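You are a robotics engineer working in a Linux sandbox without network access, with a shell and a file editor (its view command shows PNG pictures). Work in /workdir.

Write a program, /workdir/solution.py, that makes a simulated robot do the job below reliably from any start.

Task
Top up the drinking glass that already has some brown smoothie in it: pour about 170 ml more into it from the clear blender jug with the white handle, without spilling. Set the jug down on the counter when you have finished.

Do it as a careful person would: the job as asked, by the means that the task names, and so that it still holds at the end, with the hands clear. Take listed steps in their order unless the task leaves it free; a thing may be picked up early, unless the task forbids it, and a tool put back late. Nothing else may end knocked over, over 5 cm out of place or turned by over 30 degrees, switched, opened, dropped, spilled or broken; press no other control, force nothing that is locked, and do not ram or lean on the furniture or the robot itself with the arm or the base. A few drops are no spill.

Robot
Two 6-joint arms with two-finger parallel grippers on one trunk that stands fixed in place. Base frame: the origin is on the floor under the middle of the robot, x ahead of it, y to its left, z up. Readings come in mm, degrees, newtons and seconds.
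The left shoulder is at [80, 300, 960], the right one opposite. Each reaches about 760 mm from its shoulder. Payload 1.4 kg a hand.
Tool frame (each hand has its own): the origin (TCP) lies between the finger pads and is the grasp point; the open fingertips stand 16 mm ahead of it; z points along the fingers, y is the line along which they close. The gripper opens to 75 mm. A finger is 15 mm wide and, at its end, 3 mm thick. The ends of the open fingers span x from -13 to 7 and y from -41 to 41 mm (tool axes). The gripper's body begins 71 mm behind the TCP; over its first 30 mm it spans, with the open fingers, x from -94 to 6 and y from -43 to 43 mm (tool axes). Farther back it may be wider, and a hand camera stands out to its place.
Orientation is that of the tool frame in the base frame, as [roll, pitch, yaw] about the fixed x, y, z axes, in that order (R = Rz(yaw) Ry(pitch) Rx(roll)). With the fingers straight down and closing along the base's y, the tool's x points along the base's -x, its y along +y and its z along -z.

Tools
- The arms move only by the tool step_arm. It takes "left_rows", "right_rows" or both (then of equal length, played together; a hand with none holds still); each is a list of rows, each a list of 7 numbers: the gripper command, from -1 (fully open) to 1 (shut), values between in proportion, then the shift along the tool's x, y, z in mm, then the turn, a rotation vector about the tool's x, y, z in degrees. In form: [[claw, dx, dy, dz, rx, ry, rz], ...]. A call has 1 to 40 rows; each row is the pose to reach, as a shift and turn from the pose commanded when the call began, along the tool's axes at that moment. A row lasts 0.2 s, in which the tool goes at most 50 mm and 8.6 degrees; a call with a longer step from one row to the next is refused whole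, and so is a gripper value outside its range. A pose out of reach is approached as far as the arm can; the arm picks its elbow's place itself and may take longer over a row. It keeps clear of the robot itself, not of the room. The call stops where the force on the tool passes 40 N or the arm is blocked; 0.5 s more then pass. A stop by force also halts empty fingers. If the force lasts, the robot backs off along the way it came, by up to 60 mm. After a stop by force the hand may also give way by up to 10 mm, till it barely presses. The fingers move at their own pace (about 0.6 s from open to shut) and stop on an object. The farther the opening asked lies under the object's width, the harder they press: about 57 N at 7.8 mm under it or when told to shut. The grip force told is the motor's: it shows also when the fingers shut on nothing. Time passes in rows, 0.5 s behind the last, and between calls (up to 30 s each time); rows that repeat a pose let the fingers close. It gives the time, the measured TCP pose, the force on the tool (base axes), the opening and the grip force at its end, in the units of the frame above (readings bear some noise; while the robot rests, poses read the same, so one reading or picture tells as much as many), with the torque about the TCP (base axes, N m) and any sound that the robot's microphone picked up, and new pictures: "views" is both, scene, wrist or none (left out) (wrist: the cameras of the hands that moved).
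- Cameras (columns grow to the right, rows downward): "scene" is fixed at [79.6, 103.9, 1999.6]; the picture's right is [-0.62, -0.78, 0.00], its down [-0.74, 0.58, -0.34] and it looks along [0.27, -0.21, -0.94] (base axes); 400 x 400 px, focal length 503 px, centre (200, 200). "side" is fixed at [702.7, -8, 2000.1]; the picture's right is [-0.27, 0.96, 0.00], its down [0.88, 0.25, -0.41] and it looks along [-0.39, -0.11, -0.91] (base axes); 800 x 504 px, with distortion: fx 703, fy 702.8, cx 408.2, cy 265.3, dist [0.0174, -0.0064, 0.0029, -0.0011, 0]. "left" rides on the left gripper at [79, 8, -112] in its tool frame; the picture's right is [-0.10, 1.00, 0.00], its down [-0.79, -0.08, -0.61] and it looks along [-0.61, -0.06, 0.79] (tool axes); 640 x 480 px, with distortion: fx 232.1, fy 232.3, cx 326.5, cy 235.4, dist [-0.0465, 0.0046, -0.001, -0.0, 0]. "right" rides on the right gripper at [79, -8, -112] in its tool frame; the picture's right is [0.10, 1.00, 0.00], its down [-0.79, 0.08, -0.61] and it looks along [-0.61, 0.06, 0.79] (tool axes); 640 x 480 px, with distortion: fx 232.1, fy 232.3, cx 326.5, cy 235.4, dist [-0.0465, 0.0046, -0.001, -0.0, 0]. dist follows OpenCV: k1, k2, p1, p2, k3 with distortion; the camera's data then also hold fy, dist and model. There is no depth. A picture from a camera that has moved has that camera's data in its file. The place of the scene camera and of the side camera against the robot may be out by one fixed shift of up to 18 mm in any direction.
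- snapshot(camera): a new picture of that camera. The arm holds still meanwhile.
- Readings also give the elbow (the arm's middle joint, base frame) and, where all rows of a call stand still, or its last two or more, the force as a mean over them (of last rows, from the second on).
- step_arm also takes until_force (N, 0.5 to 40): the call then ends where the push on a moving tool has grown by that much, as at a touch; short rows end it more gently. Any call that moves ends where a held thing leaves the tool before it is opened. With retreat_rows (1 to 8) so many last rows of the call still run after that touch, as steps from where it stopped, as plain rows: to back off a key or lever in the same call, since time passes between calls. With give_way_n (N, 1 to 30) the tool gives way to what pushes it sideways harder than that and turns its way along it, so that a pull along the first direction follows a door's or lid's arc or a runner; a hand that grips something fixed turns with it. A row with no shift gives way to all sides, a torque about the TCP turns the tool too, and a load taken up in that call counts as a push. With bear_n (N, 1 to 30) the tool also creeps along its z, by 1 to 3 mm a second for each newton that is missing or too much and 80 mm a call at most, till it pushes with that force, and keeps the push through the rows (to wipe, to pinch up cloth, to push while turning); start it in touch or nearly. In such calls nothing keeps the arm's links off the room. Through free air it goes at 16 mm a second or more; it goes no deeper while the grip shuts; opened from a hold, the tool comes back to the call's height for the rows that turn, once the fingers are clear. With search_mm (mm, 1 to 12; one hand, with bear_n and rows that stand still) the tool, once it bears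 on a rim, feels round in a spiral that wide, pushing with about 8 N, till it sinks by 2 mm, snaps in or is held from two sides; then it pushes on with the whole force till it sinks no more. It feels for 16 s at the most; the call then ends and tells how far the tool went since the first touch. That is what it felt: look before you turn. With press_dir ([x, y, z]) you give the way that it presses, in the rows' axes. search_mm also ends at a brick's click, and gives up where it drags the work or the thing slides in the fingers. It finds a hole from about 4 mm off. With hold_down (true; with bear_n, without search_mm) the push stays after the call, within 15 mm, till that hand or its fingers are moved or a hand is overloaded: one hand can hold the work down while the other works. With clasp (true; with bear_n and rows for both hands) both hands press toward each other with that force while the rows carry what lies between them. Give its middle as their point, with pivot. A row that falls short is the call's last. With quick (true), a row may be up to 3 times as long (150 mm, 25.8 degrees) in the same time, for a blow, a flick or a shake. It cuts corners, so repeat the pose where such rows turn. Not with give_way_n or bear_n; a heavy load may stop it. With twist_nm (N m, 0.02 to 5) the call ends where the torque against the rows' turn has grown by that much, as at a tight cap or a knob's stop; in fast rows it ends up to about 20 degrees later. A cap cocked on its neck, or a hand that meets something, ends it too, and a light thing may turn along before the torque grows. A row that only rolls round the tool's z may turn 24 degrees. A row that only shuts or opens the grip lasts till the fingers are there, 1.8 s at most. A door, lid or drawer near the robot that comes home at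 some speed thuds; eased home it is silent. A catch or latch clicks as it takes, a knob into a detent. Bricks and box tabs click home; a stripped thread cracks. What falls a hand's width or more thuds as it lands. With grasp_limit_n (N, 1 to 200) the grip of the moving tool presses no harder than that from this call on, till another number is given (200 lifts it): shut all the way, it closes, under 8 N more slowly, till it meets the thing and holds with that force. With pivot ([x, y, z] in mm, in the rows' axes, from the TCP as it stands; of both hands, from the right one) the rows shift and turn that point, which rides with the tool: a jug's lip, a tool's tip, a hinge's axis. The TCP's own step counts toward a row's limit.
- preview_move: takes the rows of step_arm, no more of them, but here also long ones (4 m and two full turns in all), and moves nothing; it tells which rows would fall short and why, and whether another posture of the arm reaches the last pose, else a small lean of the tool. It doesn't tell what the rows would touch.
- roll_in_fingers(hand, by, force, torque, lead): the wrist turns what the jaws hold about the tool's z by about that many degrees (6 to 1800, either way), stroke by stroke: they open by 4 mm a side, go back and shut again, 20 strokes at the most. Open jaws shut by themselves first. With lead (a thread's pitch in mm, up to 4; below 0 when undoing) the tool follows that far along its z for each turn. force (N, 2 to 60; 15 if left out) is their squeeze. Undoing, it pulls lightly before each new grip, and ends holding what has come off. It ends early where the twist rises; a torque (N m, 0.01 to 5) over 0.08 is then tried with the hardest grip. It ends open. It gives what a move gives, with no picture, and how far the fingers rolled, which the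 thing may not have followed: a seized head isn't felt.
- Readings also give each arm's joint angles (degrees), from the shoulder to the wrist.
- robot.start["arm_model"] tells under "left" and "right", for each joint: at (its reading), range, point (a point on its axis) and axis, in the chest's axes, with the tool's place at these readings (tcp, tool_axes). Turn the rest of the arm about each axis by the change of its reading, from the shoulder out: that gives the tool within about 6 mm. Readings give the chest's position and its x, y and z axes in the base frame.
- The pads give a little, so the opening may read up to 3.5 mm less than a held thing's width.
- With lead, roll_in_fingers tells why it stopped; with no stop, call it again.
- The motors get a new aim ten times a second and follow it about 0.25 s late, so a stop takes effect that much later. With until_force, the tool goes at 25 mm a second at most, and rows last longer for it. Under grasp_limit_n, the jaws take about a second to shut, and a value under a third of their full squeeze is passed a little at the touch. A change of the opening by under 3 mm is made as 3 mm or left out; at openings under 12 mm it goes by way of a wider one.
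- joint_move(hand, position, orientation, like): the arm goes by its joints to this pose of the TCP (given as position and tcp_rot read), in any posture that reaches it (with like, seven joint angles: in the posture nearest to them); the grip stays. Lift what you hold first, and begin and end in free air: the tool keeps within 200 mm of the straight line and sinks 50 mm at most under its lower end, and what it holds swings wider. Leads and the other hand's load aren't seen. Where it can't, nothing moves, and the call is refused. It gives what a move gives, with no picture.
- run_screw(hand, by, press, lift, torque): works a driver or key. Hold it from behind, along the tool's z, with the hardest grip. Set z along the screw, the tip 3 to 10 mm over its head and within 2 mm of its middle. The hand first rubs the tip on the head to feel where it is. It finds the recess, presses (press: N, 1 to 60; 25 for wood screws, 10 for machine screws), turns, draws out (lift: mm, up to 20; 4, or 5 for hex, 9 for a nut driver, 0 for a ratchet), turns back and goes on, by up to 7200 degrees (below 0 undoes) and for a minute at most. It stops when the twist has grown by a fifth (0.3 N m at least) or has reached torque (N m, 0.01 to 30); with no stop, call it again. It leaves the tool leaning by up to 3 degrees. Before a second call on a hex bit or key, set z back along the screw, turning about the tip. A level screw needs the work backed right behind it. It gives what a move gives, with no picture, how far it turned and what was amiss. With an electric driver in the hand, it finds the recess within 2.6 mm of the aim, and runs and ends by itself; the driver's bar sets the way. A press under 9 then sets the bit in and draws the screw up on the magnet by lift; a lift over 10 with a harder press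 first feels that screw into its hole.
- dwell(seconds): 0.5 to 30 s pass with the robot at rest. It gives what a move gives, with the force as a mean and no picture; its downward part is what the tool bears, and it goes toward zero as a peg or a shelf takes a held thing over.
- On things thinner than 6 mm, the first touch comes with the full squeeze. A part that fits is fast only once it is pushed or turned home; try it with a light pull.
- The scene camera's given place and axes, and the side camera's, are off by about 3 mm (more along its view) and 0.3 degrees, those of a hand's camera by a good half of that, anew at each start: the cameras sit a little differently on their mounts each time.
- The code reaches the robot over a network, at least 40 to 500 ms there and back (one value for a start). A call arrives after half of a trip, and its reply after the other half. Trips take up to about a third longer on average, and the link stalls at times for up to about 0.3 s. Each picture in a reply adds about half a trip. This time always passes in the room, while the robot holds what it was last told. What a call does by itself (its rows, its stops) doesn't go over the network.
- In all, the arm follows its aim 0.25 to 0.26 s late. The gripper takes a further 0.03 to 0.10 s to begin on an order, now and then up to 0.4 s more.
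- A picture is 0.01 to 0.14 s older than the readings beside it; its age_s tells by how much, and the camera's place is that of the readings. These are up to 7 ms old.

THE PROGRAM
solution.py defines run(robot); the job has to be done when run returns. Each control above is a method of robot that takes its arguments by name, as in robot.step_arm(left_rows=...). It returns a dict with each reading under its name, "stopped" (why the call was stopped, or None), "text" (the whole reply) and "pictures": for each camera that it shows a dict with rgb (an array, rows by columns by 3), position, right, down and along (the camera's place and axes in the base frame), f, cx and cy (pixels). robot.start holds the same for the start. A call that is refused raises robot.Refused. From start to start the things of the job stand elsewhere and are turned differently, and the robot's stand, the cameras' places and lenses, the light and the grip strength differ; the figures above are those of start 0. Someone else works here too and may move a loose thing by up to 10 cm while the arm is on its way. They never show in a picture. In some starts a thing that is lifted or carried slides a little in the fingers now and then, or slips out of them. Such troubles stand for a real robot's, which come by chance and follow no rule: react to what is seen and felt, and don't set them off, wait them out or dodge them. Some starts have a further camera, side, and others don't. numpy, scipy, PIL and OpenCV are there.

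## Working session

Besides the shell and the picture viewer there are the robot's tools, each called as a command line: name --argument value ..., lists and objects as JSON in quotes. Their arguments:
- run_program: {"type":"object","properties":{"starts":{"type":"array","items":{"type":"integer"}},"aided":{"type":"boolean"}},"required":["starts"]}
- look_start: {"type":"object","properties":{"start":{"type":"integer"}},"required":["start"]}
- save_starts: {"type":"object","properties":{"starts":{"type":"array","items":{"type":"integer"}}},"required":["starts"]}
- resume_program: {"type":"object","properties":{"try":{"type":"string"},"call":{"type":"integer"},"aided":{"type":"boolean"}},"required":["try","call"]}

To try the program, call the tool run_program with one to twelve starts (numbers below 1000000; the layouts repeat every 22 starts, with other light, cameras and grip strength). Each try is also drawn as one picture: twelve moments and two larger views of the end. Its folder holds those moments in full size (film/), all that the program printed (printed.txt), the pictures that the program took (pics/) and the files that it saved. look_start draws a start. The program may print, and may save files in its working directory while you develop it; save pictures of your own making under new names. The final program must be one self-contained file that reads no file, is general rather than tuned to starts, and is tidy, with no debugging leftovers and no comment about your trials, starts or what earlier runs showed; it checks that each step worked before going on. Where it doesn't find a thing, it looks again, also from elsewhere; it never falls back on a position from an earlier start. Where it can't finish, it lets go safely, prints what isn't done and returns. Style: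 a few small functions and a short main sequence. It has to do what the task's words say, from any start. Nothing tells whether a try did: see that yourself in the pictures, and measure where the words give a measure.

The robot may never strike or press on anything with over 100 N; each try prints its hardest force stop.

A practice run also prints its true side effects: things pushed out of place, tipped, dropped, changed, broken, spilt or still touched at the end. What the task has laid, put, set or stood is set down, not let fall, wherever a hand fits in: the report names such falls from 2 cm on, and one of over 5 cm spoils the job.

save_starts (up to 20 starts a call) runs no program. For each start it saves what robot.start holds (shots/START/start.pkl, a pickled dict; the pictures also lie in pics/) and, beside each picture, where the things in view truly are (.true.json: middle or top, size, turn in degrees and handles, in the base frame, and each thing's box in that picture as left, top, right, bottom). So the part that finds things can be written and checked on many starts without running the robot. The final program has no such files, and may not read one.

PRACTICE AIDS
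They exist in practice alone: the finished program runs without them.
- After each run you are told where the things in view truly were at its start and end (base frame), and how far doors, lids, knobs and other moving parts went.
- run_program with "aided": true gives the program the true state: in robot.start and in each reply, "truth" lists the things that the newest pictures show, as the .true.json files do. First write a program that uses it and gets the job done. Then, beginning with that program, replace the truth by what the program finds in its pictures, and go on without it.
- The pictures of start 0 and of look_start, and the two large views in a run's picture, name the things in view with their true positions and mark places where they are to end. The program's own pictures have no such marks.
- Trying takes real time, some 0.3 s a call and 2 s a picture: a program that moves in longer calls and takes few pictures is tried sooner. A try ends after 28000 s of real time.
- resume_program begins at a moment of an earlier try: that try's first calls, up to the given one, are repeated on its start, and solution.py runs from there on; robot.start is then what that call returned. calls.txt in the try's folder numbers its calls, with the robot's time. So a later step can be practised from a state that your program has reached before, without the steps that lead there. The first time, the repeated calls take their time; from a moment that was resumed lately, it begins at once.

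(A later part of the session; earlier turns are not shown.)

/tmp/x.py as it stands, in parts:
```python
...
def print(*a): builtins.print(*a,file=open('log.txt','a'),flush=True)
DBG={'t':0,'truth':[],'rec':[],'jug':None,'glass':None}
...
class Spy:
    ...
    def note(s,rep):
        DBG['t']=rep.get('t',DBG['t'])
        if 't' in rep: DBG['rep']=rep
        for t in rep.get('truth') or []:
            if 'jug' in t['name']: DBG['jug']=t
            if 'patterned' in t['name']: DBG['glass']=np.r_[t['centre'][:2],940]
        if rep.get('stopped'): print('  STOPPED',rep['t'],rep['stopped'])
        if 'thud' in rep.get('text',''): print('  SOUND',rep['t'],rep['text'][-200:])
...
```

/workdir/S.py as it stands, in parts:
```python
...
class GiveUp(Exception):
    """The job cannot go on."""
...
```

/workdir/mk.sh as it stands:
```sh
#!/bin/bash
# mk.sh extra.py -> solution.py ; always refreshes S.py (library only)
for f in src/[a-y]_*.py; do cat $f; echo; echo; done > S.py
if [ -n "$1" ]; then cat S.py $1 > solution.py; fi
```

run_program --starts '[570976,604455,214105,146834,384112,574307,787326,279782,310474,886253,353980,380186]'

```text
start 570976: the program ran to its end; ended at 210 s after 306 calls; force stops 0; side effects: none; picture: runs/064_start570976/film.png
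truly, at the start (base frame, mm): blender jug middle [489.0, -174.0, 1063.0], turned 2.0 degrees; patterned glass middle [557.0, 82.0, 997.0], turned -6.0 degrees; top left drawer middle [624.0, 445.0, 813.0], slid to 0.0 (shut 0.0, open 475.0); pulse button middle [653.0, 540.0, 986.0], slid to -0.0 (shut 0.0, open 4.0)
truly, at the end (base frame, mm): blender jug middle [490.0, -190.0, 1063.0], turned 62.0 degrees; patterned glass middle [557.0, 82.0, 997.0], turned -6.0 degrees
truly, parts that move: top left drawer slides from 0 (shut) to 475 (open) mm: 0 at the start, 0 to 0 on the way, 0 at the end; pulse button slides from 0 (shut) to 4 (open) mm: -0 at the start, -0 to -0 on the way, -0 at the end
Done: about 166 ml poured into the glass, and the jug stands on the counter.

start 604455: the program ran to its end; ended at 258 s after 357 calls; force stops 0; side effects: none; picture: runs/064_start604455/film.png
truly, at the start (base frame, mm): blender jug middle [640.0, -109.0, 1063.0], turned -102.0 degrees; patterned glass middle [597.0, 157.0, 997.0], turned -31.0 degrees; right counter cupboard door middle [527.0, -279.0, 530.0], turned to 0.0 degrees (shut 0.0, open 108.0)
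truly, at the end (base frame, mm): blender jug middle [622.0, -152.0, 1063.0], turned 62.0 degrees; patterned glass middle [597.0, 157.0, 997.0], turned -31.0 degrees
truly, parts that move: right counter cupboard door turns from 0 (shut) to 108 (open) degrees: 0 at the start, 0 to 0 on the way, 0 at the end
Done: about 174 ml poured into the glass, and the jug stands on the counter.

start 214105: the program ran to its end; ended at 313 s after 323 calls; force stops 0; side effects: none; picture: runs/064_start214105/film.png
truly, at the start (base frame, mm): blender jug middle [455.0, -89.0, 1063.0], turned -155.0 degrees; patterned glass middle [515.0, 88.0, 997.0], turned -16.0 degrees; pulse button middle [603.0, 490.0, 986.0], slid to -0.0 (shut 0.0, open 4.0); top left drawer middle [574.0, 395.0, 813.0], slid to 0.0 (shut 0.0, open 475.0); blender speed dial middle [597.0, 550.0, 993.0], turned to 0.0 degrees (shut 0.0, open 135.0); spinach leaf middle [643.0, -463.0, 960.0], turned -101.0 degrees; spinach leaf middle [656.0, -586.0, 958.0], turned -124.0 degrees; blender base middle [697.0, 525.0, 1005.0], turned -90.0 degrees
truly, at the end (base frame, mm): blender jug middle [453.0, -72.0, 1063.0], turned -135.0 degrees; patterned glass middle [515.0, 88.0, 997.0], turned -16.0 degrees; pulse button middle [603.0, 490.0, 986.0], slid to -0.0 (shut 0.0, open 4.0)
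truly, parts that move: pulse button slides from 0 (shut) to 4 (open) mm: -0 at the start, -0 to -0 on the way, -0 at the end; top left drawer slides from 0 (shut) to 475 (open) mm: 0 at the start, 0 to 0 on the way, 0 at the end; blender speed dial turns from 0 (shut) to 135 (open) degrees: 0 at the start, 0 to 0 on the way, 0 at the end; drive coupling turns from 0 (shut) to 360 (open) degrees: 0 at the start, 0 to 0 on the way, 0 at the end
Done: about 165 ml poured into the glass, and the jug stands on the counter.

start 146834: the program ran to its end; ended at 781 s after 749 calls; force stops 0; side effects: none; picture: runs/064_start146834/film.png
truly, at the start (base frame, mm): blender jug middle [499.0, -85.0, 1063.0], turned -112.0 degrees; patterned glass middle [467.0, 123.0, 997.0], turned -110.0 degrees; top left drawer middle [574.0, 495.0, 813.0], slid to 0.0 (shut 0.0, open 475.0); pulse button middle [603.0, 590.0, 986.0], slid to -0.0 (shut 0.0, open 4.0); spinach leaf middle [643.0, -363.0, 960.0], turned -101.0 degrees; spinach leaf middle [656.0, -486.0, 958.0], turned -124.0 degrees; dish cloth middle [465.0, -828.0, 941.0], its own corners [[350.0, -784.0, 941.0], [351.0, -785.0, 943.0], [569.0, -769.0, 943.0], [569.0, -767.0, 941.0]], 52% lying open
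truly, at the end (base frame, mm): blender jug middle [465.0, -120.0, 1063.0], turned 73.0 degrees; patterned glass middle [467.0, 123.0, 997.0], turned -110.0 degrees
truly, parts that move: top left drawer slides from 0 (shut) to 475 (open) mm: 0 at the start, 0 to 0 on the way, 0 at the end; pulse button slides from 0 (shut) to 4 (open) mm: -0 at the start, -0 to -0 on the way, -0 at the end
Looking again: the right arm did not get there: it found no way there; nothing moved
Looking again: the right arm did not get there: it found no way there; nothing moved
Looking again: the right arm did not get there: it found no way there; nothing moved
Looking again: the left arm did not get there: it found no way there; nothing moved
Done: about 181 ml poured into the glass, and the jug stands on the counter.

start 384112: the program ran to its end; ended at 274 s after 339 calls; force stops 0; side effects: none; picture: runs/064_start384112/film.png
truly, at the start (base frame, mm): blender jug middle [594.0, -164.0, 1063.0], turned -105.0 degrees; patterned glass middle [587.0, 124.0, 997.0], turned -7.0 degrees; top left drawer middle [624.0, 445.0, 813.0], slid to 0.0 (shut 0.0, open 475.0); pulse button middle [653.0, 540.0, 986.0], slid to -0.0 (shut 0.0, open 4.0)
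truly, at the end (base frame, mm): blender jug middle [544.0, -99.0, 1063.0], turned -132.0 degrees; patterned glass middle [587.0, 124.0, 997.0], turned -7.0 degrees
truly, parts that move: top left drawer slides from 0 (shut) to 475 (open) mm: 0 at the start, 0 to 0 on the way, 0 at the end; pulse button slides from 0 (shut) to 4 (open) mm: -0 at the start, -0 to -0 on the way, -0 at the end; blender speed dial turns from 0 (shut) to 135 (open) degrees: 0 at the start, 0 to 0 on the way, 0 at the end; drive coupling turns from 0 (shut) to 360 (open) degrees: 0 at the start, 0 to 0 on the way, 0 at the end
Done: about 177 ml poured into the glass, and the jug stands on the counter.

start 574307: the program ran to its end; ended at 209 s after 270 calls; force stops 0; side effects: none; picture: runs/064_start574307/film.png
truly, at the start (base frame, mm): blender jug middle [550.0, -117.0, 1063.0], turned 7.0 degrees; patterned glass middle [524.0, 96.0, 997.0], turned -57.0 degrees; pulse button middle [603.0, 490.0, 986.0], slid to -0.0 (shut 0.0, open 4.0); top left drawer middle [574.0, 395.0, 813.0], slid to 0.0 (shut 0.0, open 475.0); blender speed dial middle [597.0, 550.0, 993.0], turned to 0.0 degrees (shut 0.0, open 135.0); spinach leaf middle [643.0, -463.0, 960.0], turned -101.0 degrees; spinach leaf middle [656.0, -586.0, 958.0], turned -124.0 degrees
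truly, at the end (base frame, mm): blender jug middle [505.0, -95.0, 1063.0], turned 101.0 degrees; patterned glass middle [524.0, 96.0, 997.0], turned -57.0 degrees; pulse button middle [603.0, 490.0, 986.0], slid to -0.0 (shut 0.0, open 4.0)
truly, parts that move: pulse button slides from 0 (shut) to 4 (open) mm: -0 at the start, -0 to -0 on the way, -0 at the end; top left drawer slides from 0 (shut) to 475 (open) mm: 0 at the start, 0 to 0 on the way, 0 at the end; blender speed dial turns from 0 (shut) to 135 (open) degrees: 0 at the start, 0 to 0 on the way, 0 at the end
Done: about 173 ml poured into the glass, and the jug stands on the counter.

start 787326: the program ran to its end; ended at 244 s after 266 calls; force stops 0; side effects: none; picture: runs/064_start787326/film.png
truly, at the start (base frame, mm): blender jug middle [615.0, -85.0, 1063.0], turned 15.0 degrees; patterned glass middle [547.0, 169.0, 997.0], turned 123.0 degrees; top left drawer middle [624.0, 445.0, 813.0], slid to 0.0 (shut 0.0, open 475.0); pulse button middle [653.0, 540.0, 986.0], slid to -0.0 (shut 0.0, open 4.0)
truly, at the end (base frame, mm): blender jug middle [621.0, -78.0, 1063.0], turned 12.0 degrees; patterned glass middle [547.0, 169.0, 997.0], turned 123.0 degrees
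truly, parts that move: top left drawer slides from 0 (shut) to 475 (open) mm: 0 at the start, 0 to 0 on the way, 0 at the end; pulse button slides from 0 (shut) to 4 (open) mm: -0 at the start, -0 to -0 on the way, -0 at the end
Done: about 171 ml poured into the glass, and the jug stands on the counter.

start 279782: the program ran to its end; ended at 276 s after 317 calls; force stops 0; side effects: none; picture: runs/064_start279782/film.png
truly, at the start (base frame, mm): blender jug middle [572.0, -111.0, 1063.0], turned 115.0 degrees; patterned glass middle [646.0, 198.0, 997.0], turned 170.0 degrees; top left drawer middle [674.0, 445.0, 813.0], slid to 0.0 (shut 0.0, open 475.0); right counter cupboard door middle [477.0, -379.0, 530.0], turned to 0.0 degrees (shut 0.0, open 108.0)
truly, at the end (base frame, mm): blender jug middle [544.0, -110.0, 1063.0], turned 58.0 degrees; patterned glass middle [646.0, 198.0, 997.0], turned 170.0 degrees
truly, parts that move: top left drawer slides from 0 (shut) to 475 (open) mm: 0 at the start, 0 to 0 on the way, 0 at the end; right counter cupboard door turns from 0 (shut) to 108 (open) degrees: 0 at the start, 0 to 0 on the way, 0 at the end
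Done: about 175 ml poured into the glass, and the jug stands on the counter.

start 310474: the program ran to its end; ended at 325 s after 288 calls; force stops 0; side effects: none; picture: runs/064_start310474/film.png
truly, at the start (base frame, mm): blender jug middle [489.0, -174.0, 1063.0], turned 2.0 degrees; patterned glass middle [557.0, 82.0, 997.0], turned -6.0 degrees; top left drawer middle [624.0, 445.0, 813.0], slid to 0.0 (shut 0.0, open 475.0); pulse button middle [653.0, 540.0, 986.0], slid to -0.0 (shut 0.0, open 4.0)
truly, at the end (base frame, mm): blender jug middle [488.0, -210.0, 1063.0], turned 52.0 degrees; patterned glass middle [557.0, 82.0, 997.0], turned -6.0 degrees
truly, parts that move: top left drawer slides from 0 (shut) to 475 (open) mm: 0 at the start, 0 to 0 on the way, 0 at the end; pulse button slides from 0 (shut) to 4 (open) mm: -0 at the start, -0 to -0 on the way, -0 at the end
Done: about 166 ml poured into the glass, and the jug stands on the counter.

start 886253: the program ran to its end; ended at 379 s after 410 calls; force stops 0; side effects: none; picture: runs/064_start886253/film.png
truly, at the start (base frame, mm): blender jug middle [640.0, -109.0, 1063.0], turned -102.0 degrees; patterned glass middle [597.0, 157.0, 997.0], turned -31.0 degrees; right counter cupboard door middle [527.0, -279.0, 530.0], turned to 0.0 degrees (shut 0.0, open 108.0)
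truly, at the end (base frame, mm): blender jug middle [595.0, -110.0, 1063.0], turned 7.0 degrees; patterned glass middle [597.0, 157.0, 997.0], turned -31.0 degrees
truly, parts that move: right counter cupboard door turns from 0 (shut) to 108 (open) degrees: 0 at the start, 0 to 0 on the way, 0 at the end
Looking again: the jug has slid in the fingers
Done: about 163 ml poured into the glass, and the jug stands on the counter.

start 353980: the program ran to its end; ended at 140 s after 248 calls; force stops 0; side effects: none; picture: runs/064_start353980/film.png
truly, at the start (base frame, mm): blender jug middle [451.0, -132.0, 1063.0], turned 111.0 degrees; patterned glass middle [437.0, 62.0, 997.0], turned 128.0 degrees; top left drawer middle [574.0, 445.0, 813.0], slid to 0.0 (shut 0.0, open 475.0); pulse button middle [603.0, 540.0, 986.0], slid to -0.0 (shut 0.0, open 4.0); spinach leaf middle [643.0, -413.0, 960.0], turned -101.0 degrees; blender speed dial middle [597.0, 600.0, 993.0], turned to 0.0 degrees (shut 0.0, open 135.0); spinach leaf middle [656.0, -536.0, 958.0], turned -124.0 degrees
truly, at the end (base frame, mm): blender jug middle [450.0, -133.0, 1063.0], turned 111.0 degrees; patterned glass middle [437.0, 62.0, 997.0], turned 128.0 degrees
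truly, parts that move: top left drawer slides from 0 (shut) to 475 (open) mm: 0 at the start, 0 to 0 on the way, 0 at the end; pulse button slides from 0 (shut) to 4 (open) mm: -0 at the start, -0 to -0 on the way, -0 at the end; blender speed dial turns from 0 (shut) to 135 (open) degrees: 0 at the start, 0 to 0 on the way, 0 at the end
Done: about 173 ml poured into the glass, and the jug stands on the counter.

start 380186: the program ran to its end; ended at 320 s after 303 calls; force stops 0; side effects: none; picture: runs/064_start380186/film.png
truly, at the start (base frame, mm): blender jug middle [522.0, -184.0, 1063.0], turned -27.0 degrees; patterned glass middle [685.0, 74.0, 997.0], turned 33.0 degrees; pulse button middle [653.0, 440.0, 986.0], slid to -0.0 (shut 0.0, open 4.0); top left drawer middle [624.0, 345.0, 813.0], slid to 0.0 (shut 0.0, open 475.0); blender speed dial middle [647.0, 500.0, 993.0], turned to 0.0 degrees (shut 0.0, open 135.0)
truly, at the end (base frame, mm): blender jug middle [522.0, -211.0, 1063.0], turned 10.0 degrees; patterned glass middle [685.0, 74.0, 997.0], turned 33.0 degrees
truly, parts that move: pulse button slides from 0 (shut) to 4 (open) mm: -0 at the start, -0 to -0 on the way, -0 at the end; top left drawer slides from 0 (shut) to 475 (open) mm: 0 at the start, 0 to 0 on the way, 0 at the end; blender speed dial turns from 0 (shut) to 135 (open) degrees: 0 at the start, 0 to 0 on the way, 0 at the end
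Done: about 177 ml poured into the glass, and the jug stands on the counter.
```

```bash
cd /workdir && python chk.py 064; grep -n "found no way\|efused" runs/064_start146834/calls.txt | head -40; head -5 runs/064_start146834/calls.txt | cut -c1-300
```

```text
runs/064_start146834 glass had, gained; jug had, lost [102, 182, 480, 176]
runs/064_start214105 glass had, gained; jug had, lost [104, 166, 438, 164]
runs/064_start279782 glass had, gained; jug had, lost [103, 176, 483, 172]
runs/064_start310474 glass had, gained; jug had, lost [102, 164, 515, 165]
runs/064_start353980 glass had, gained; jug had, lost [104, 173, 497, 166]
runs/064_start380186 glass had, gained; jug had, lost [102, 178, 434, 182]
runs/064_start384112 glass had, gained; jug had, lost [101, 177, 520, 167]
runs/064_start570976 glass had, gained; jug had, lost [103, 166, 379, 170]
runs/064_start574307 glass had, gained; jug had, lost [103, 171, 499, 163]
runs/064_start604455 glass had, gained; jug had, lost [101, 172, 410, 174]
runs/064_start787326 glass had, gained; jug had, lost [103, 171, 492, 163]
runs/064_start886253 glass had, gained; jug had, lost [103, 163, 529, 165]
1 1.6 s joint_move
2 2.9 s joint_move
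3 4.1 s joint_move
4 5.4 s joint_move
5 5.7 s snapshot
```

View /workdir/v/ends.png

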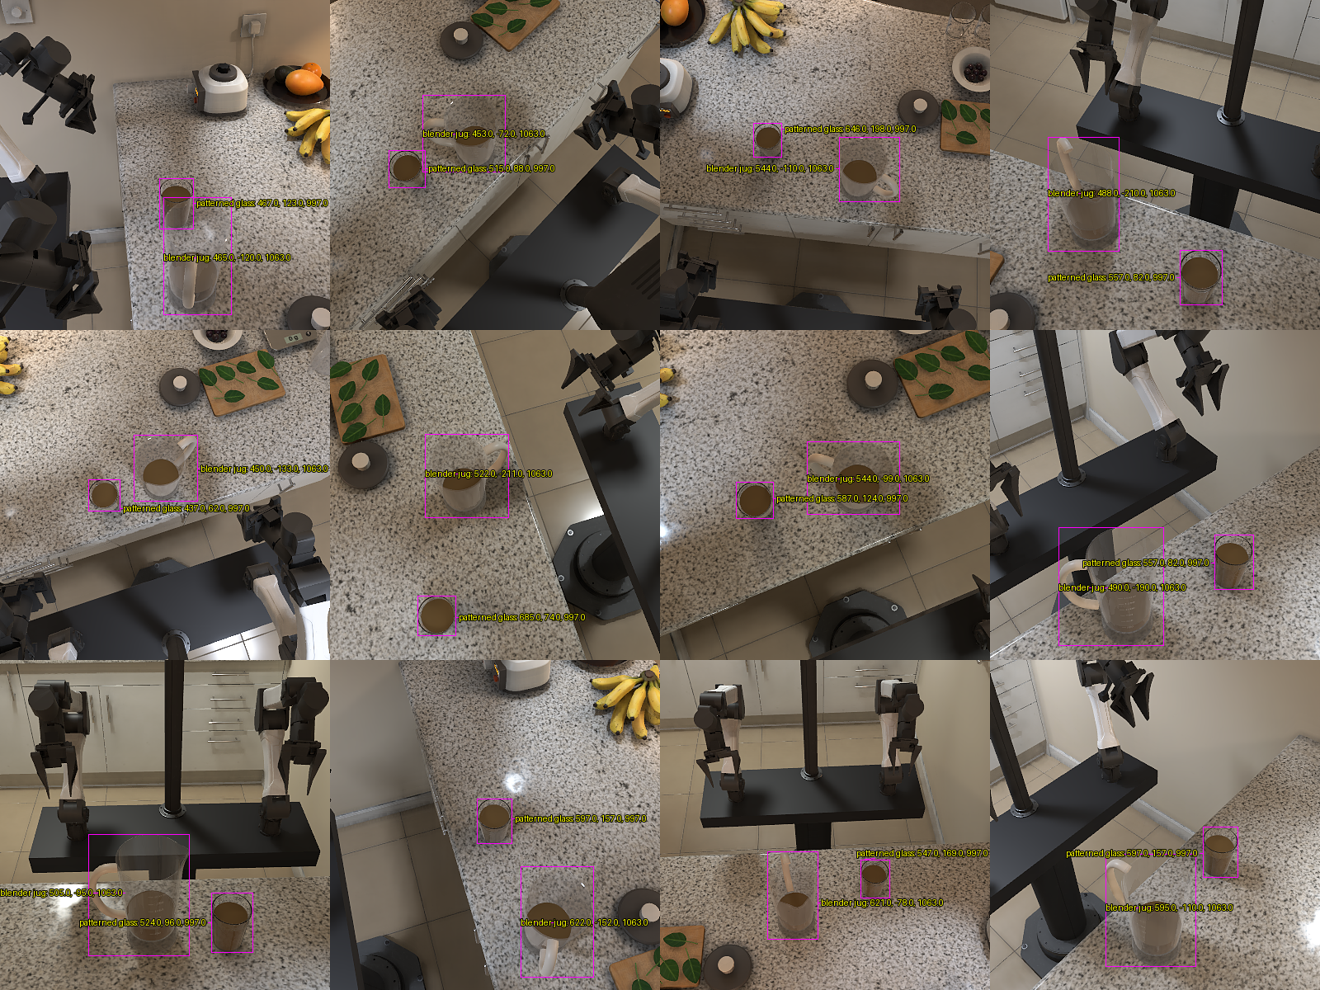

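View /workdir/runs/064_start146834/film.png

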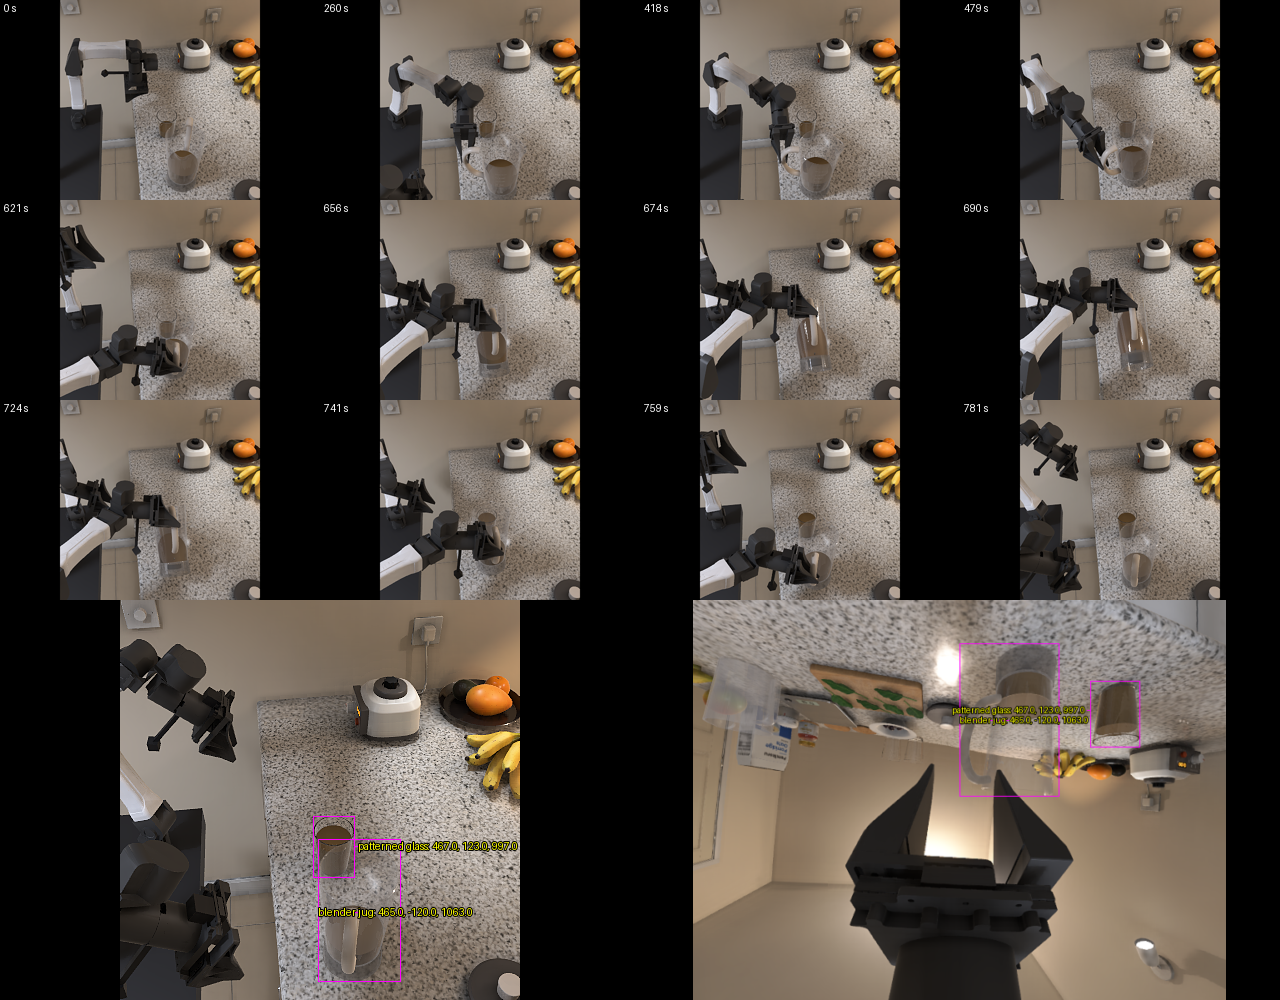

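```bash
cd /workdir && ls runs/064_start146834 | head; cat dbg.py; awk '{t=$2; if (t-p>5) print prev " -> " $0; p=t; prev=$0}' runs/064_start146834/calls.txt; grep -vc "joint_move\|snapshot\|dwell\|step_arm" runs/064_start146834/calls.txt
```

```text
calls.txt
film
film.png
pics
printed.txt
solution.py
import builtins,pickle,traceback
np.set_printoptions(precision=1,suppress=True,linewidth=200)
def print(*a): builtins.print(*a,file=open('log.txt','a'),flush=True)
DBG={'t':0,'truth':[],'rec':[],'jug':None,'glass':None}
def true_jug(t):
    c=np.array(t['centre']);h=np.array(t['handles'][0])
    def res(x):
        R=turn(EZ,x[0])@turn(EY,x[1])@turn(EX,x[2])
        return np.r_[(c+R@[-90,0,54]-h)/0.5,((bearing(R[:,0])-t['yaw']+180)%360-180)/0.3,(np.degrees(np.arccos(R[2,2]))-t['tilt'])/0.3]
    x=min((least_squares(res,[t['yaw'],s*t['tilt']+.1,0.1]) for s in (1,-1)),key=lambda r:r.cost).x
    R=turn(EZ,x[0])@turn(EY,x[1])@turn(EX,x[2]);return c-R@[-27,0,122.5],R
class Spy:
    def __init__(s,r): s.r=r;s.start=r.start;s.Refused=r.Refused;s.note(r.start)
    def note(s,rep):
        DBG['t']=rep.get('t',DBG['t'])
        if 't' in rep: DBG['rep']=rep
        for t in rep.get('truth') or []:
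            if 'jug' in t['name']: DBG['jug']=t
            if 'patterned' in t['name']: DBG['glass']=np.r_[t['centre'][:2],940]
        if rep.get('stopped'): print('  STOPPED',rep['t'],rep['stopped'])
        if 'thud' in rep.get('text',''): print('  SOUND',rep['t'],rep['text'][-200:])
    def __getattr__(s,k):
        def f(**a):
            if 'like' in a: DBG['cmd']=np.delete(a['like'],2)
            rep=getattr(s.r,k)(**a);s.note(rep);return rep
        return f
def wrap(owner,name,after):
    f=owner[name] if isinstance(owner,dict) else getattr(owner,name)
    def g(*a,**k):
        r=f(*a,**k);after(r,*a,**k);return r
    if isinstance(owner,dict): owner[name]=g
    else: setattr(owner,name,g)
def slim(p): return {k:v for k,v in p.items() if k!='colours'}
def tj():
    t=DBG['jug'];return f"true yaw {t['yaw']} tilt {t['tilt']} {t['centre']}" if t else ''
GL=globals();SC=[];NS=[1]
FITS=[];PICS={}
import zlib
def keep(p):
    k=(zlib.crc32(p['rgb'][::8,::8].tobytes()),zlib.crc32(p['hidden'][::4,::4].tobytes()) if 'hidden' in p else 0,zlib.crc32(np.array(p['position']).tobytes()))
    if k not in PICS:
        PICS[k]={n:v for n,v in slim(p).items() if n not in('rgb','hidden')}
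        for n in('rgb','hidden'):
            if n in p: f=f'tmp_{len(PICS)}{n}.npy';np.save(f,p[n]);PICS[k][n]=f
    return k
def a_fit(r,pics,outline,pose,level,*a,**k):
    SC.append(round(float(r[2]),2))
    FITS.append(dict(t=DBG['t'],pics=[keep(p) for p in pics],outline=outline.__name__,start=(pose,level),args=a,result=r,jug=DBG['jug'],glass=DBG['glass']))
wrap(GL,'fit',a_fit)
_go=Arm.go
MOVES=[]
def go(s,*a,**k):
    q0=s.q.copy()
    try: _go(s,*a,**k)
    finally:
        w=s.weight*sag(s.side,s.goal,s.centre);rel=''
        if s.gap<40 and DBG['jug'] and 'grip' in DBG:
            j=true_jug(DBG['jug']);g=compose(undo(j),s.pose());rel=f"inhand {g[0]-DBG['grip'][0]} {rotvec(DBG['grip'][1]@g[1].T)} foot {j[0][2]-940-50*np.sin(np.radians(tilt_of(j))):.0f} tilt {tilt_of(j):.0f}"
        MOVES.append((s.side,q0,s.goal.copy(),w,s.trim.copy(),s.q.copy(),s.weight,DBG.get('cmd')))
        builtins.print(f"{DBG['t']:.1f}",s.name[0],'goal',s.goal.round().astype(int),'q-goal',s.q-s.goal,'err',s.pose()[0]-s.pose(s.goal)[0],'w',round(s.weight,1),'gap',s.gap,DBG['rep'][s.name+'_grasp_force'],rel,file=open('moves.txt','a'))
Arm.go=go
def a_find(r,pics):
    if r:
        DBG.setdefault('first',r);DBG['last']=r
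        if DBG['jug']: DBG['off']=r.glass-DBG['glass']
    print(f"{DBG['t']:.0f} find",len(pics),sorted(SC[-26:-14])[::-1][:3],max(SC[-14:]),*( [r.jug,round(r.level,1),r.glass[:2],round(r.depth,1)] if r else [None]),tj(),DBG['glass'])
wrap(GL,'find_things',a_find)
def a_step(st,*a):
    z=(turn(EY,-GRIP_LEAN)@st.grip[1])[:,2];b=bearing(z);print(f"PLAN {st.arm.name[0].upper()}{'+' if b<0 else '-'} p{np.degrees(np.arcsin(-z[2])):.0f} s{90-abs(b):.0f} {'POUR' if st.lookout is not None else 'turn'} {(st.yaw+180)%360-180:.0f} ({st.cost:.2f})",'' if st.place is None else (st.place-a[1].jug[:2]).round());DBG['grip']=st.grip
wrap(GL,'next_step',a_step)
wrap(GL,'inspect',lambda r,*a:print(f"{DBG['t']:.0f} inspect",SC[-6:]))
wrap(GL,'require_glass',lambda r,*a:FITS[-2]['outline']=='glass_outline' and FITS[-9]['outline']=='glass_outline' and print(f"{DBG['t']:.0f} glass low",SC[-15],max(SC[-14:])))
wrap(GL,'reach_handle',lambda r,*a:print(f"{DBG['t']:.0f} reach",SC[-6:],best_fit(f['result'] for f in FITS[-3:])[0][0],tj()))
def terr(j):
    if not DBG['jug']: return ''
    T=true_jug(DBG['jug']);return f"err {j[0]-T[0]-DBG['off']} {rotvec(T[1].T@j[1])}"
def lip_true():
    if not DBG['jug']: return ''
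    j=true_jug(DBG['jug']);return j[0]+j[1]@LIP-DBG['glass']
def a_sight(j,s,pic):
    FITS[-1]['all']=FITS[-1]['pics'];FITS[-1]['planned']=compose(s.arm.pose(),undo(s.planned));w=DBG.get('w')
    if not j: return print(f"{DBG['t']:.0f} sight None",SC[-NS[0]:],tj())
    g=compose(undo(j),s.arm.pose());tt=DBG['jug'] and DBG['jug']['tilt']
    if w and pic is w.view: print(f"{DBG['t']:.1f} lip",SC[-NS[0]-1:],int(pic['placed']),f"{w.depth:.1f} ml {volume(GLASS_SHAPE,w.depth):.0f} tilt {tilt_of(s.target):.1f} {tilt_of(j):.1f}",tt,'seen',lip_of(j)-w.glass,'true',lip_true(),g[0]-DBG['grip'][0],rotvec(DBG['grip'][1]@g[1].T))
    else: print(f"{DBG['t']:.0f} check",SC[-NS[0]:],'gap',s.arm.gap,g[0]-DBG['grip'][0],rotvec(DBG['grip'][1]@g[1].T),terr(j),tt)
_sight=Load.sight
def sight(s,pic):
    n=len(SC);r=_sight(s,pic);NS[0]=min(4,len(SC)-n);SC[-4:]=SC[-4:] if len(SC)-n<=4 else [len(SC)-n]+sorted(SC[n:])[-3:];a_sight(r,s,pic)
    if OWN and (DBG.setdefault('k',0)%2==0):
        a=s.arm;keep=a.model.copy(),list(a.records);own=a.look();a.model,a.records=keep
        own['modelpose']=a.pose();PICS[id(own['rgb'])]=own;FITS[-1]['own']=id(own['rgb'])
    DBG['k']=DBG.get('k',0)+1
    return r
OWN=False
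Load.sight=sight
wrap(Watch,'look',lambda r,w,a:DBG.update(w=w))
_pour=pour
def pour(load,watch,yaw,goal):
    print(f"{DBG['t']:.0f} POUR brim {brim_tilt(load.content)} have {volume(GLASS_SHAPE,watch.depth):.0f} goal {goal:.0f}");DBG['w']=watch;_pour(load,watch,yaw,goal)
wrap(GL,'fill_glass',lambda r,*a:print(f"{DBG['t']:.0f} filled {DBG['w'].depth:.1f} ml {volume(GLASS_SHAPE,DBG['w'].depth):.0f}"))
_run=run
def run(robot):
    try: _run(Spy(robot))
    except Exception: print(*traceback.format_exc().splitlines()[-1:],[f.name for f in traceback.extract_tb(__import__('sys').exc_info()[2])],SC[-2:])
    a,b=DBG.get('first'),DBG.get('last')
    print('END',DBG['t'],a and f'glass +{volume(GLASS_SHAPE,b.depth)-volume(GLASS_SHAPE,a.depth):.0f} jug -{volume(JUG_SHAPE,a.level)-volume(JUG_SHAPE,b.level):.0f}')
    pickle.dump((FITS,{k:{n:cv2.imencode('.png',np.load(v))[1] if n in ('rgb','hidden') else v for n,v in slim(p).items()} for k,p in PICS.items()}),open('rec.pkl','wb'))
    pickle.dump(MOVES,open('moves.pkl','wb'))
    import glob,os,resource
    for f in glob.glob('tmp_*.npy'): os.remove(f)
    print('MEM',resource.getrusage(resource.RUSAGE_SELF).ru_maxrss//1024)
7 7.2 s snapshot -> 8 16.3 s joint_move
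50 63.5 s snapshot -> 51 76.3 s joint_move
123 141.1 s snapshot -> 124 146.5 s joint_move
196 213.6 s snapshot -> 197 229.8 s joint_move
333 359.1 s snapshot -> 334 378.0 s joint_move
360 404.8 s snapshot -> 361 410.2 s joint_move
470 512.5 s snapshot -> 471 529.1 s joint_move
510 572.4 s snapshot -> 511 583.0 s joint_move
0
```

```bash
cd /workdir && cat > dbg2.py <<'E'
def _getattr(s,k):
    def f(**a):
        if 'like' in a: DBG['cmd']=np.delete(a['like'],2)
        try: rep=getattr(s.r,k)(**a)
        except s.r.Refused as e:
            r=DBG['rep'];print(f"{DBG['t']:.0f} REFUSED",a.get('hand'),DBG['cmd'],'L',np.delete(r['left_joint angles'],2),'R',np.delete(r['right_joint angles'],2),[f.name for f in traceback.extract_stack()[-9:-1] if f.name not in('g','go','f')]);raise
        s.note(rep);return rep
    return f
Spy.__getattr__=_getattr
def pour(*a): raise GiveUp('test ends')
E
cat dbg.py dbg2.py > /tmp/x.py; ./mk.sh /tmp/x.py; cat lg.sh
```

```text
#!/bin/bash
# lg.sh RUNNO [pattern]: condensed logs
for d in runs/$1*; do echo "== $d"; grep -E "${2:-PLAN|gain:|Not done|POUR|filled|END|STOP|SOUND|run_path|Error|None|MEM}" $d/log.txt | cut -c1-${3:-150} | sed 's/  */ /g' | tr '\n' '|'; echo; done
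```

run_program --starts '[146834]' --aided true

```text
start 146834: the program ran to its end; ended at 495 s after 353 calls; force stops 0; side effects: none; picture: runs/065_start146834/film.png
truly, at the start (base frame, mm): blender jug middle [499.0, -85.0, 1063.0], turned -112.0 degrees; patterned glass middle [467.0, 123.0, 997.0], turned -110.0 degrees; top left drawer middle [574.0, 495.0, 813.0], slid to 0.0 (shut 0.0, open 475.0); pulse button middle [603.0, 590.0, 986.0], slid to -0.0 (shut 0.0, open 4.0); spinach leaf middle [643.0, -363.0, 960.0], turned -101.0 degrees; spinach leaf middle [656.0, -486.0, 958.0], turned -124.0 degrees; dish cloth middle [465.0, -828.0, 941.0], its own corners [[350.0, -784.0, 941.0], [351.0, -785.0, 943.0], [569.0, -769.0, 943.0], [569.0, -767.0, 941.0]], 52% lying open
truly, at the end (base frame, mm): blender jug middle [359.0, 70.0, 1063.0], turned -1.0 degrees; patterned glass middle [466.0, 128.0, 997.0], turned -119.0 degrees; spinach leaf middle [643.0, -363.0, 960.0], turned -101.0 degrees; pulse button middle [603.0, 590.0, 986.0], slid to -0.0 (shut 0.0, open 4.0)
truly, parts that move: top left drawer slides from 0 (shut) to 475 (open) mm: 0 at the start, 0 to 0 on the way, 0 at the end; pulse button slides from 0 (shut) to 4 (open) mm: -0 at the start, -0 to -0 on the way, -0 at the end
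```

```bash
cd /workdir && cut -c1-220 runs/065_start146834/log.txt | sed 's/  */ /g'
```

```text
6 find 3 [0.3, 0.26, 0.24] 0.4 [ 489. -104.8 -112. ] 104.6 [469.4 124.6] 41.3 true yaw -112.0 tilt 0 [499.0, -85.0, 1063.0] [467. 123. 940.]
PLAN R- p10 s0 turn -10 (4.89) [0. 0.]
23 inspect [0.34, 0.34, 0.25, 0.22, 0.24, 0.39]
43 reach [0.51, 0.52, 0.51, 0.53, 0.53, 0.52] [ 487.9 -100.5 939.1] true yaw -112.0 tilt 0 [499.0, -85.0, 1063.0]
68 find 3 [0.34, 0.27, 0.23] 0.4 [ 483.5 -104.8 -13. ] 104.7 [469.3 125.3] 41.1 true yaw -13.0 tilt 0 [461.0, -101.0, 1063.0] [467. 123. 940.]
PLAN L+ p20 s0 POUR 80 (3.10) 
84 inspect [0.35, 0.35, 0.25, 0.21, 0.24, 0.4]
100 reach [0.43, 0.45, 0.43, 0.46, 0.44, 0.45] [ 485.8 -100.8 946.4] true yaw -12.0 tilt 0 [461.0, -102.0, 1063.0]
108 check [26, 0.19, 0.19, 0.2] gap 16.0 [ 2. -0. 8.3] [ 11.6 3.6 -21.7] err [-9. 1.1 -4.5] [-1.4 1.1 -0.6] 12
113 check [0.2] gap 16.0 [1.9 0. 8.8] [ 11.6 3.5 -21.7] err [-8.3 0.6 -4.1] [-1.4 0.8 -0.5] 12
116 check [0.2] gap 16.0 [ 1.5 -0.7 9.6] [ 11.8 3.4 -21.5] err [-6.6 0.5 -3.7] [-1.1 0.3 -0.5] 12
121 check [0.19] gap 16.0 [ 1.6 -3.7 4.1] [ 6.9 3.2 -21.5] err [-11.1 -4.8 -3.2] [-5.2 0.4 -0. ] 12
126 check [0.19] gap 16.0 [ 2.2 -5.3 4.8] [ 6.1 2.6 -21.8] err [-11. -6.5 -3.7] [-6.5 -0.2 -0.1] 13
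Looking again: the jug has slid in the fingers
140 find 3 [0.33, 0.22, 0.2] 0.37 [490.2 -26.1 -58.5] 104.5 [466. 125.6] 42.0 true yaw -59.0 tilt 0 [478.0, -8.0, 1063.0] [467. 123. 940.]
PLAN R- p10 s25 turn 8 (4.63) [0. 0.]
151 inspect [0.35, 0.35, 0.23, 0.21, 0.19, 0.4]
168 reach [0.49, 0.49, 0.49, 0.5, 0.5, 0.5] [477.3 -19.7 938.7] true yaw -59.0 tilt 0 [478.0, -8.0, 1063.0]
189 find 3 [0.31, 0.24, 0.22] 0.34 [469.9 -11.4 8.3] 104.8 [465.9 125.3] 42.0 true yaw 9.0 tilt 0 [448.0, -17.0, 1063.0] [467. 123. 940.]
PLAN L+ p20 s0 POUR 80 (3.28) 
202 inspect [0.33, 0.33, 0.23, 0.21, 0.23, 0.32]
218 reach [0.44, 0.43, 0.42, 0.49, 0.49, 0.49] [474.8 -13.6 944.9] true yaw 9.0 tilt 0 [448.0, -17.0, 1063.0]
226 check [0.13, 0.22, 0.22] gap 16.1 [ 4.2 -3. 5.6] [ 11.9 4.1 -20.6] err [-8.1 -0.7 -4.9] [-0.9 1.8 -1. ] 10
229 check [0.23] gap 16.0 [ 4.4 -3.6 6.5] [ 11.8 4.2 -20.9] err [-8. -1.2 -5. ] [-1. 1.7 -1.3] 10
232 check [0.23] gap 16.0 [ 4.4 -3.9 6.7] [ 11.8 4. -21. ] err [-8.6 -1.2 -6.2] [-1.1 2. -1.5] 10
237 check [0.21] gap 16.0 [ 1.1 -5.2 6.6] [ 10.6 3.3 -21.7] err [-5. -3. -7.4] [-2.4 1.4 -1.5] 12
242 check [0.24] gap 16.0 [ 1.7 -5.8 5.6] [ 10.7 2.3 -22.9] err [-3.1 -3.6 -5. ] [-1.6 0.3 -2.9] 13
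Looking again: the jug has slid in the fingers
255 find 3 [0.37, 0.25, 0.24] 0.31 [382.2 72.4 0.4] 104.9 [469. 129.1] 41.6 true yaw -1.0 tilt 0 [359.0, 70.0, 1063.0] [466. 128. 940.]
Looking again: no hand can take the jug's handle and pour from here
268 find 3 [0.35, 0.26, 0.24] 0.25 None true yaw -1.0 tilt 0 [359.0, 70.0, 1063.0] [466. 128. 940.]
276 find 3 [0.3, 0.23, 0.22] 0.27 None true yaw -1.0 tilt 0 [359.0, 70.0, 1063.0] [466. 128. 940.]
288 find 3 [0.37, 0.25, 0.24] 0.32 [382.4 72. 0.4] 105.0 [469.1 129.4] 41.1 true yaw -1.0 tilt 0 [359.0, 70.0, 1063.0] [466. 128. 940.]
Looking again: no hand can take the jug's handle and pour from here
303 find 3 [0.3, 0.23, 0.23] 0.27 None true yaw -1.0 tilt 0 [359.0, 70.0, 1063.0] [466. 128. 940.]
316 find 3 [0.38, 0.26, 0.25] 0.32 [382.4 72.3 0.5] 105.1 [468.9 129.3] 41.4 true yaw -1.0 tilt 0 [359.0, 70.0, 1063.0] [466. 128. 940.]
Looking again: no hand can take the jug's handle and pour from here
316 find 3 [0.37, 0.26, 0.25] 0.32 [382.3 72.3 0.3] 105.0 [468.8 129.1] 41.7 true yaw -1.0 tilt 0 [359.0, 70.0, 1063.0] [466. 128. 940.]
Looking again: no hand can take the jug's handle and pour from here
333 find 3 [0.35, 0.25, 0.25] 0.27 None true yaw -1.0 tilt 0 [359.0, 70.0, 1063.0] [466. 128. 940.]
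340 find 3 [0.3, 0.23, 0.23] 0.27 None true yaw -1.0 tilt 0 [359.0, 70.0, 1063.0] [466. 128. 940.]
354 find 3 [0.38, 0.26, 0.25] 0.31 [382.5 72.4 0.6] 105.1 [468.7 129.3] 41.6 true yaw -1.0 tilt 0 [359.0, 70.0, 1063.0] [466. 128. 940.]
Looking again: no hand can take the jug's handle and pour from here
370 find 3 [0.31, 0.23, 0.22] 0.26 None true yaw -1.0 tilt 0 [359.0, 70.0, 1063.0] [466. 128. 940.]
383 find 3 [0.38, 0.25, 0.25] 0.31 [382.4 72.2 0.4] 105.1 [468.8 129.3] 41.6 true yaw -1.0 tilt 0 [359.0, 70.0, 1063.0] [466. 128. 940.]
Looking again: no hand can take the jug's handle and pour from here
383 find 3 [0.37, 0.25, 0.24] 0.32 [382.3 72.1 0.5] 105.1 [468.8 129.5] 41.2 true yaw -1.0 tilt 0 [359.0, 70.0, 1063.0] [466. 128. 940.]
Looking again: no hand can take the jug's handle and pour from here
404 find 3 [0.35, 0.25, 0.25] 0.26 None true yaw -1.0 tilt 0 [359.0, 70.0, 1063.0] [466. 128. 940.]
412 find 3 [0.31, 0.23, 0.23] 0.26 None true yaw -1.0 tilt 0 [359.0, 70.0, 1063.0] [466. 128. 940.]
426 find 3 [0.37, 0.25, 0.25] 0.31 [382.3 72.2 0.3] 104.9 [468.9 129.1] 41.8 true yaw -1.0 tilt 0 [359.0, 70.0, 1063.0] [466. 128. 940.]
Looking again: no hand can take the jug's handle and pour from here
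441 find 3 [0.31, 0.23, 0.23] 0.26 None true yaw -1.0 tilt 0 [359.0, 70.0, 1063.0] [466. 128. 940.]
454 find 3 [0.37, 0.25, 0.24] 0.31 [382.3 72.3 0.5] 105.1 [468.8 129. ] 41.7 true yaw -1.0 tilt 0 [359.0, 70.0, 1063.0] [466. 128. 940.]
Looking again: no hand can take the jug's handle and pour from here
454 find 3 [0.37, 0.25, 0.25] 0.31 [382.2 72.1 0.5] 105.2 [468.8 129.4] 41.5 true yaw -1.0 tilt 0 [359.0, 70.0, 1063.0] [466. 128. 940.]
Looking again: no hand can take the jug's handle and pour from here
473 find 3 [0.36, 0.26, 0.25] 0.27 None true yaw -1.0 tilt 0 [359.0, 70.0, 1063.0] [466. 128. 940.]
481 find 3 [0.31, 0.24, 0.23] 0.26 None true yaw -1.0 tilt 0 [359.0, 70.0, 1063.0] [466. 128. 940.]
493 find 3 [0.37, 0.26, 0.25] 0.32 [382.4 71.8 0.3] 105.0 [469. 129.3] 41.9 true yaw -1.0 tilt 0 [359.0, 70.0, 1063.0] [466. 128. 940.]
Not done: the steps keep failing. About 2 of the 170 ml were last seen added to the glass.
END 493.4 glass +2 jug --3
MEM 240
```

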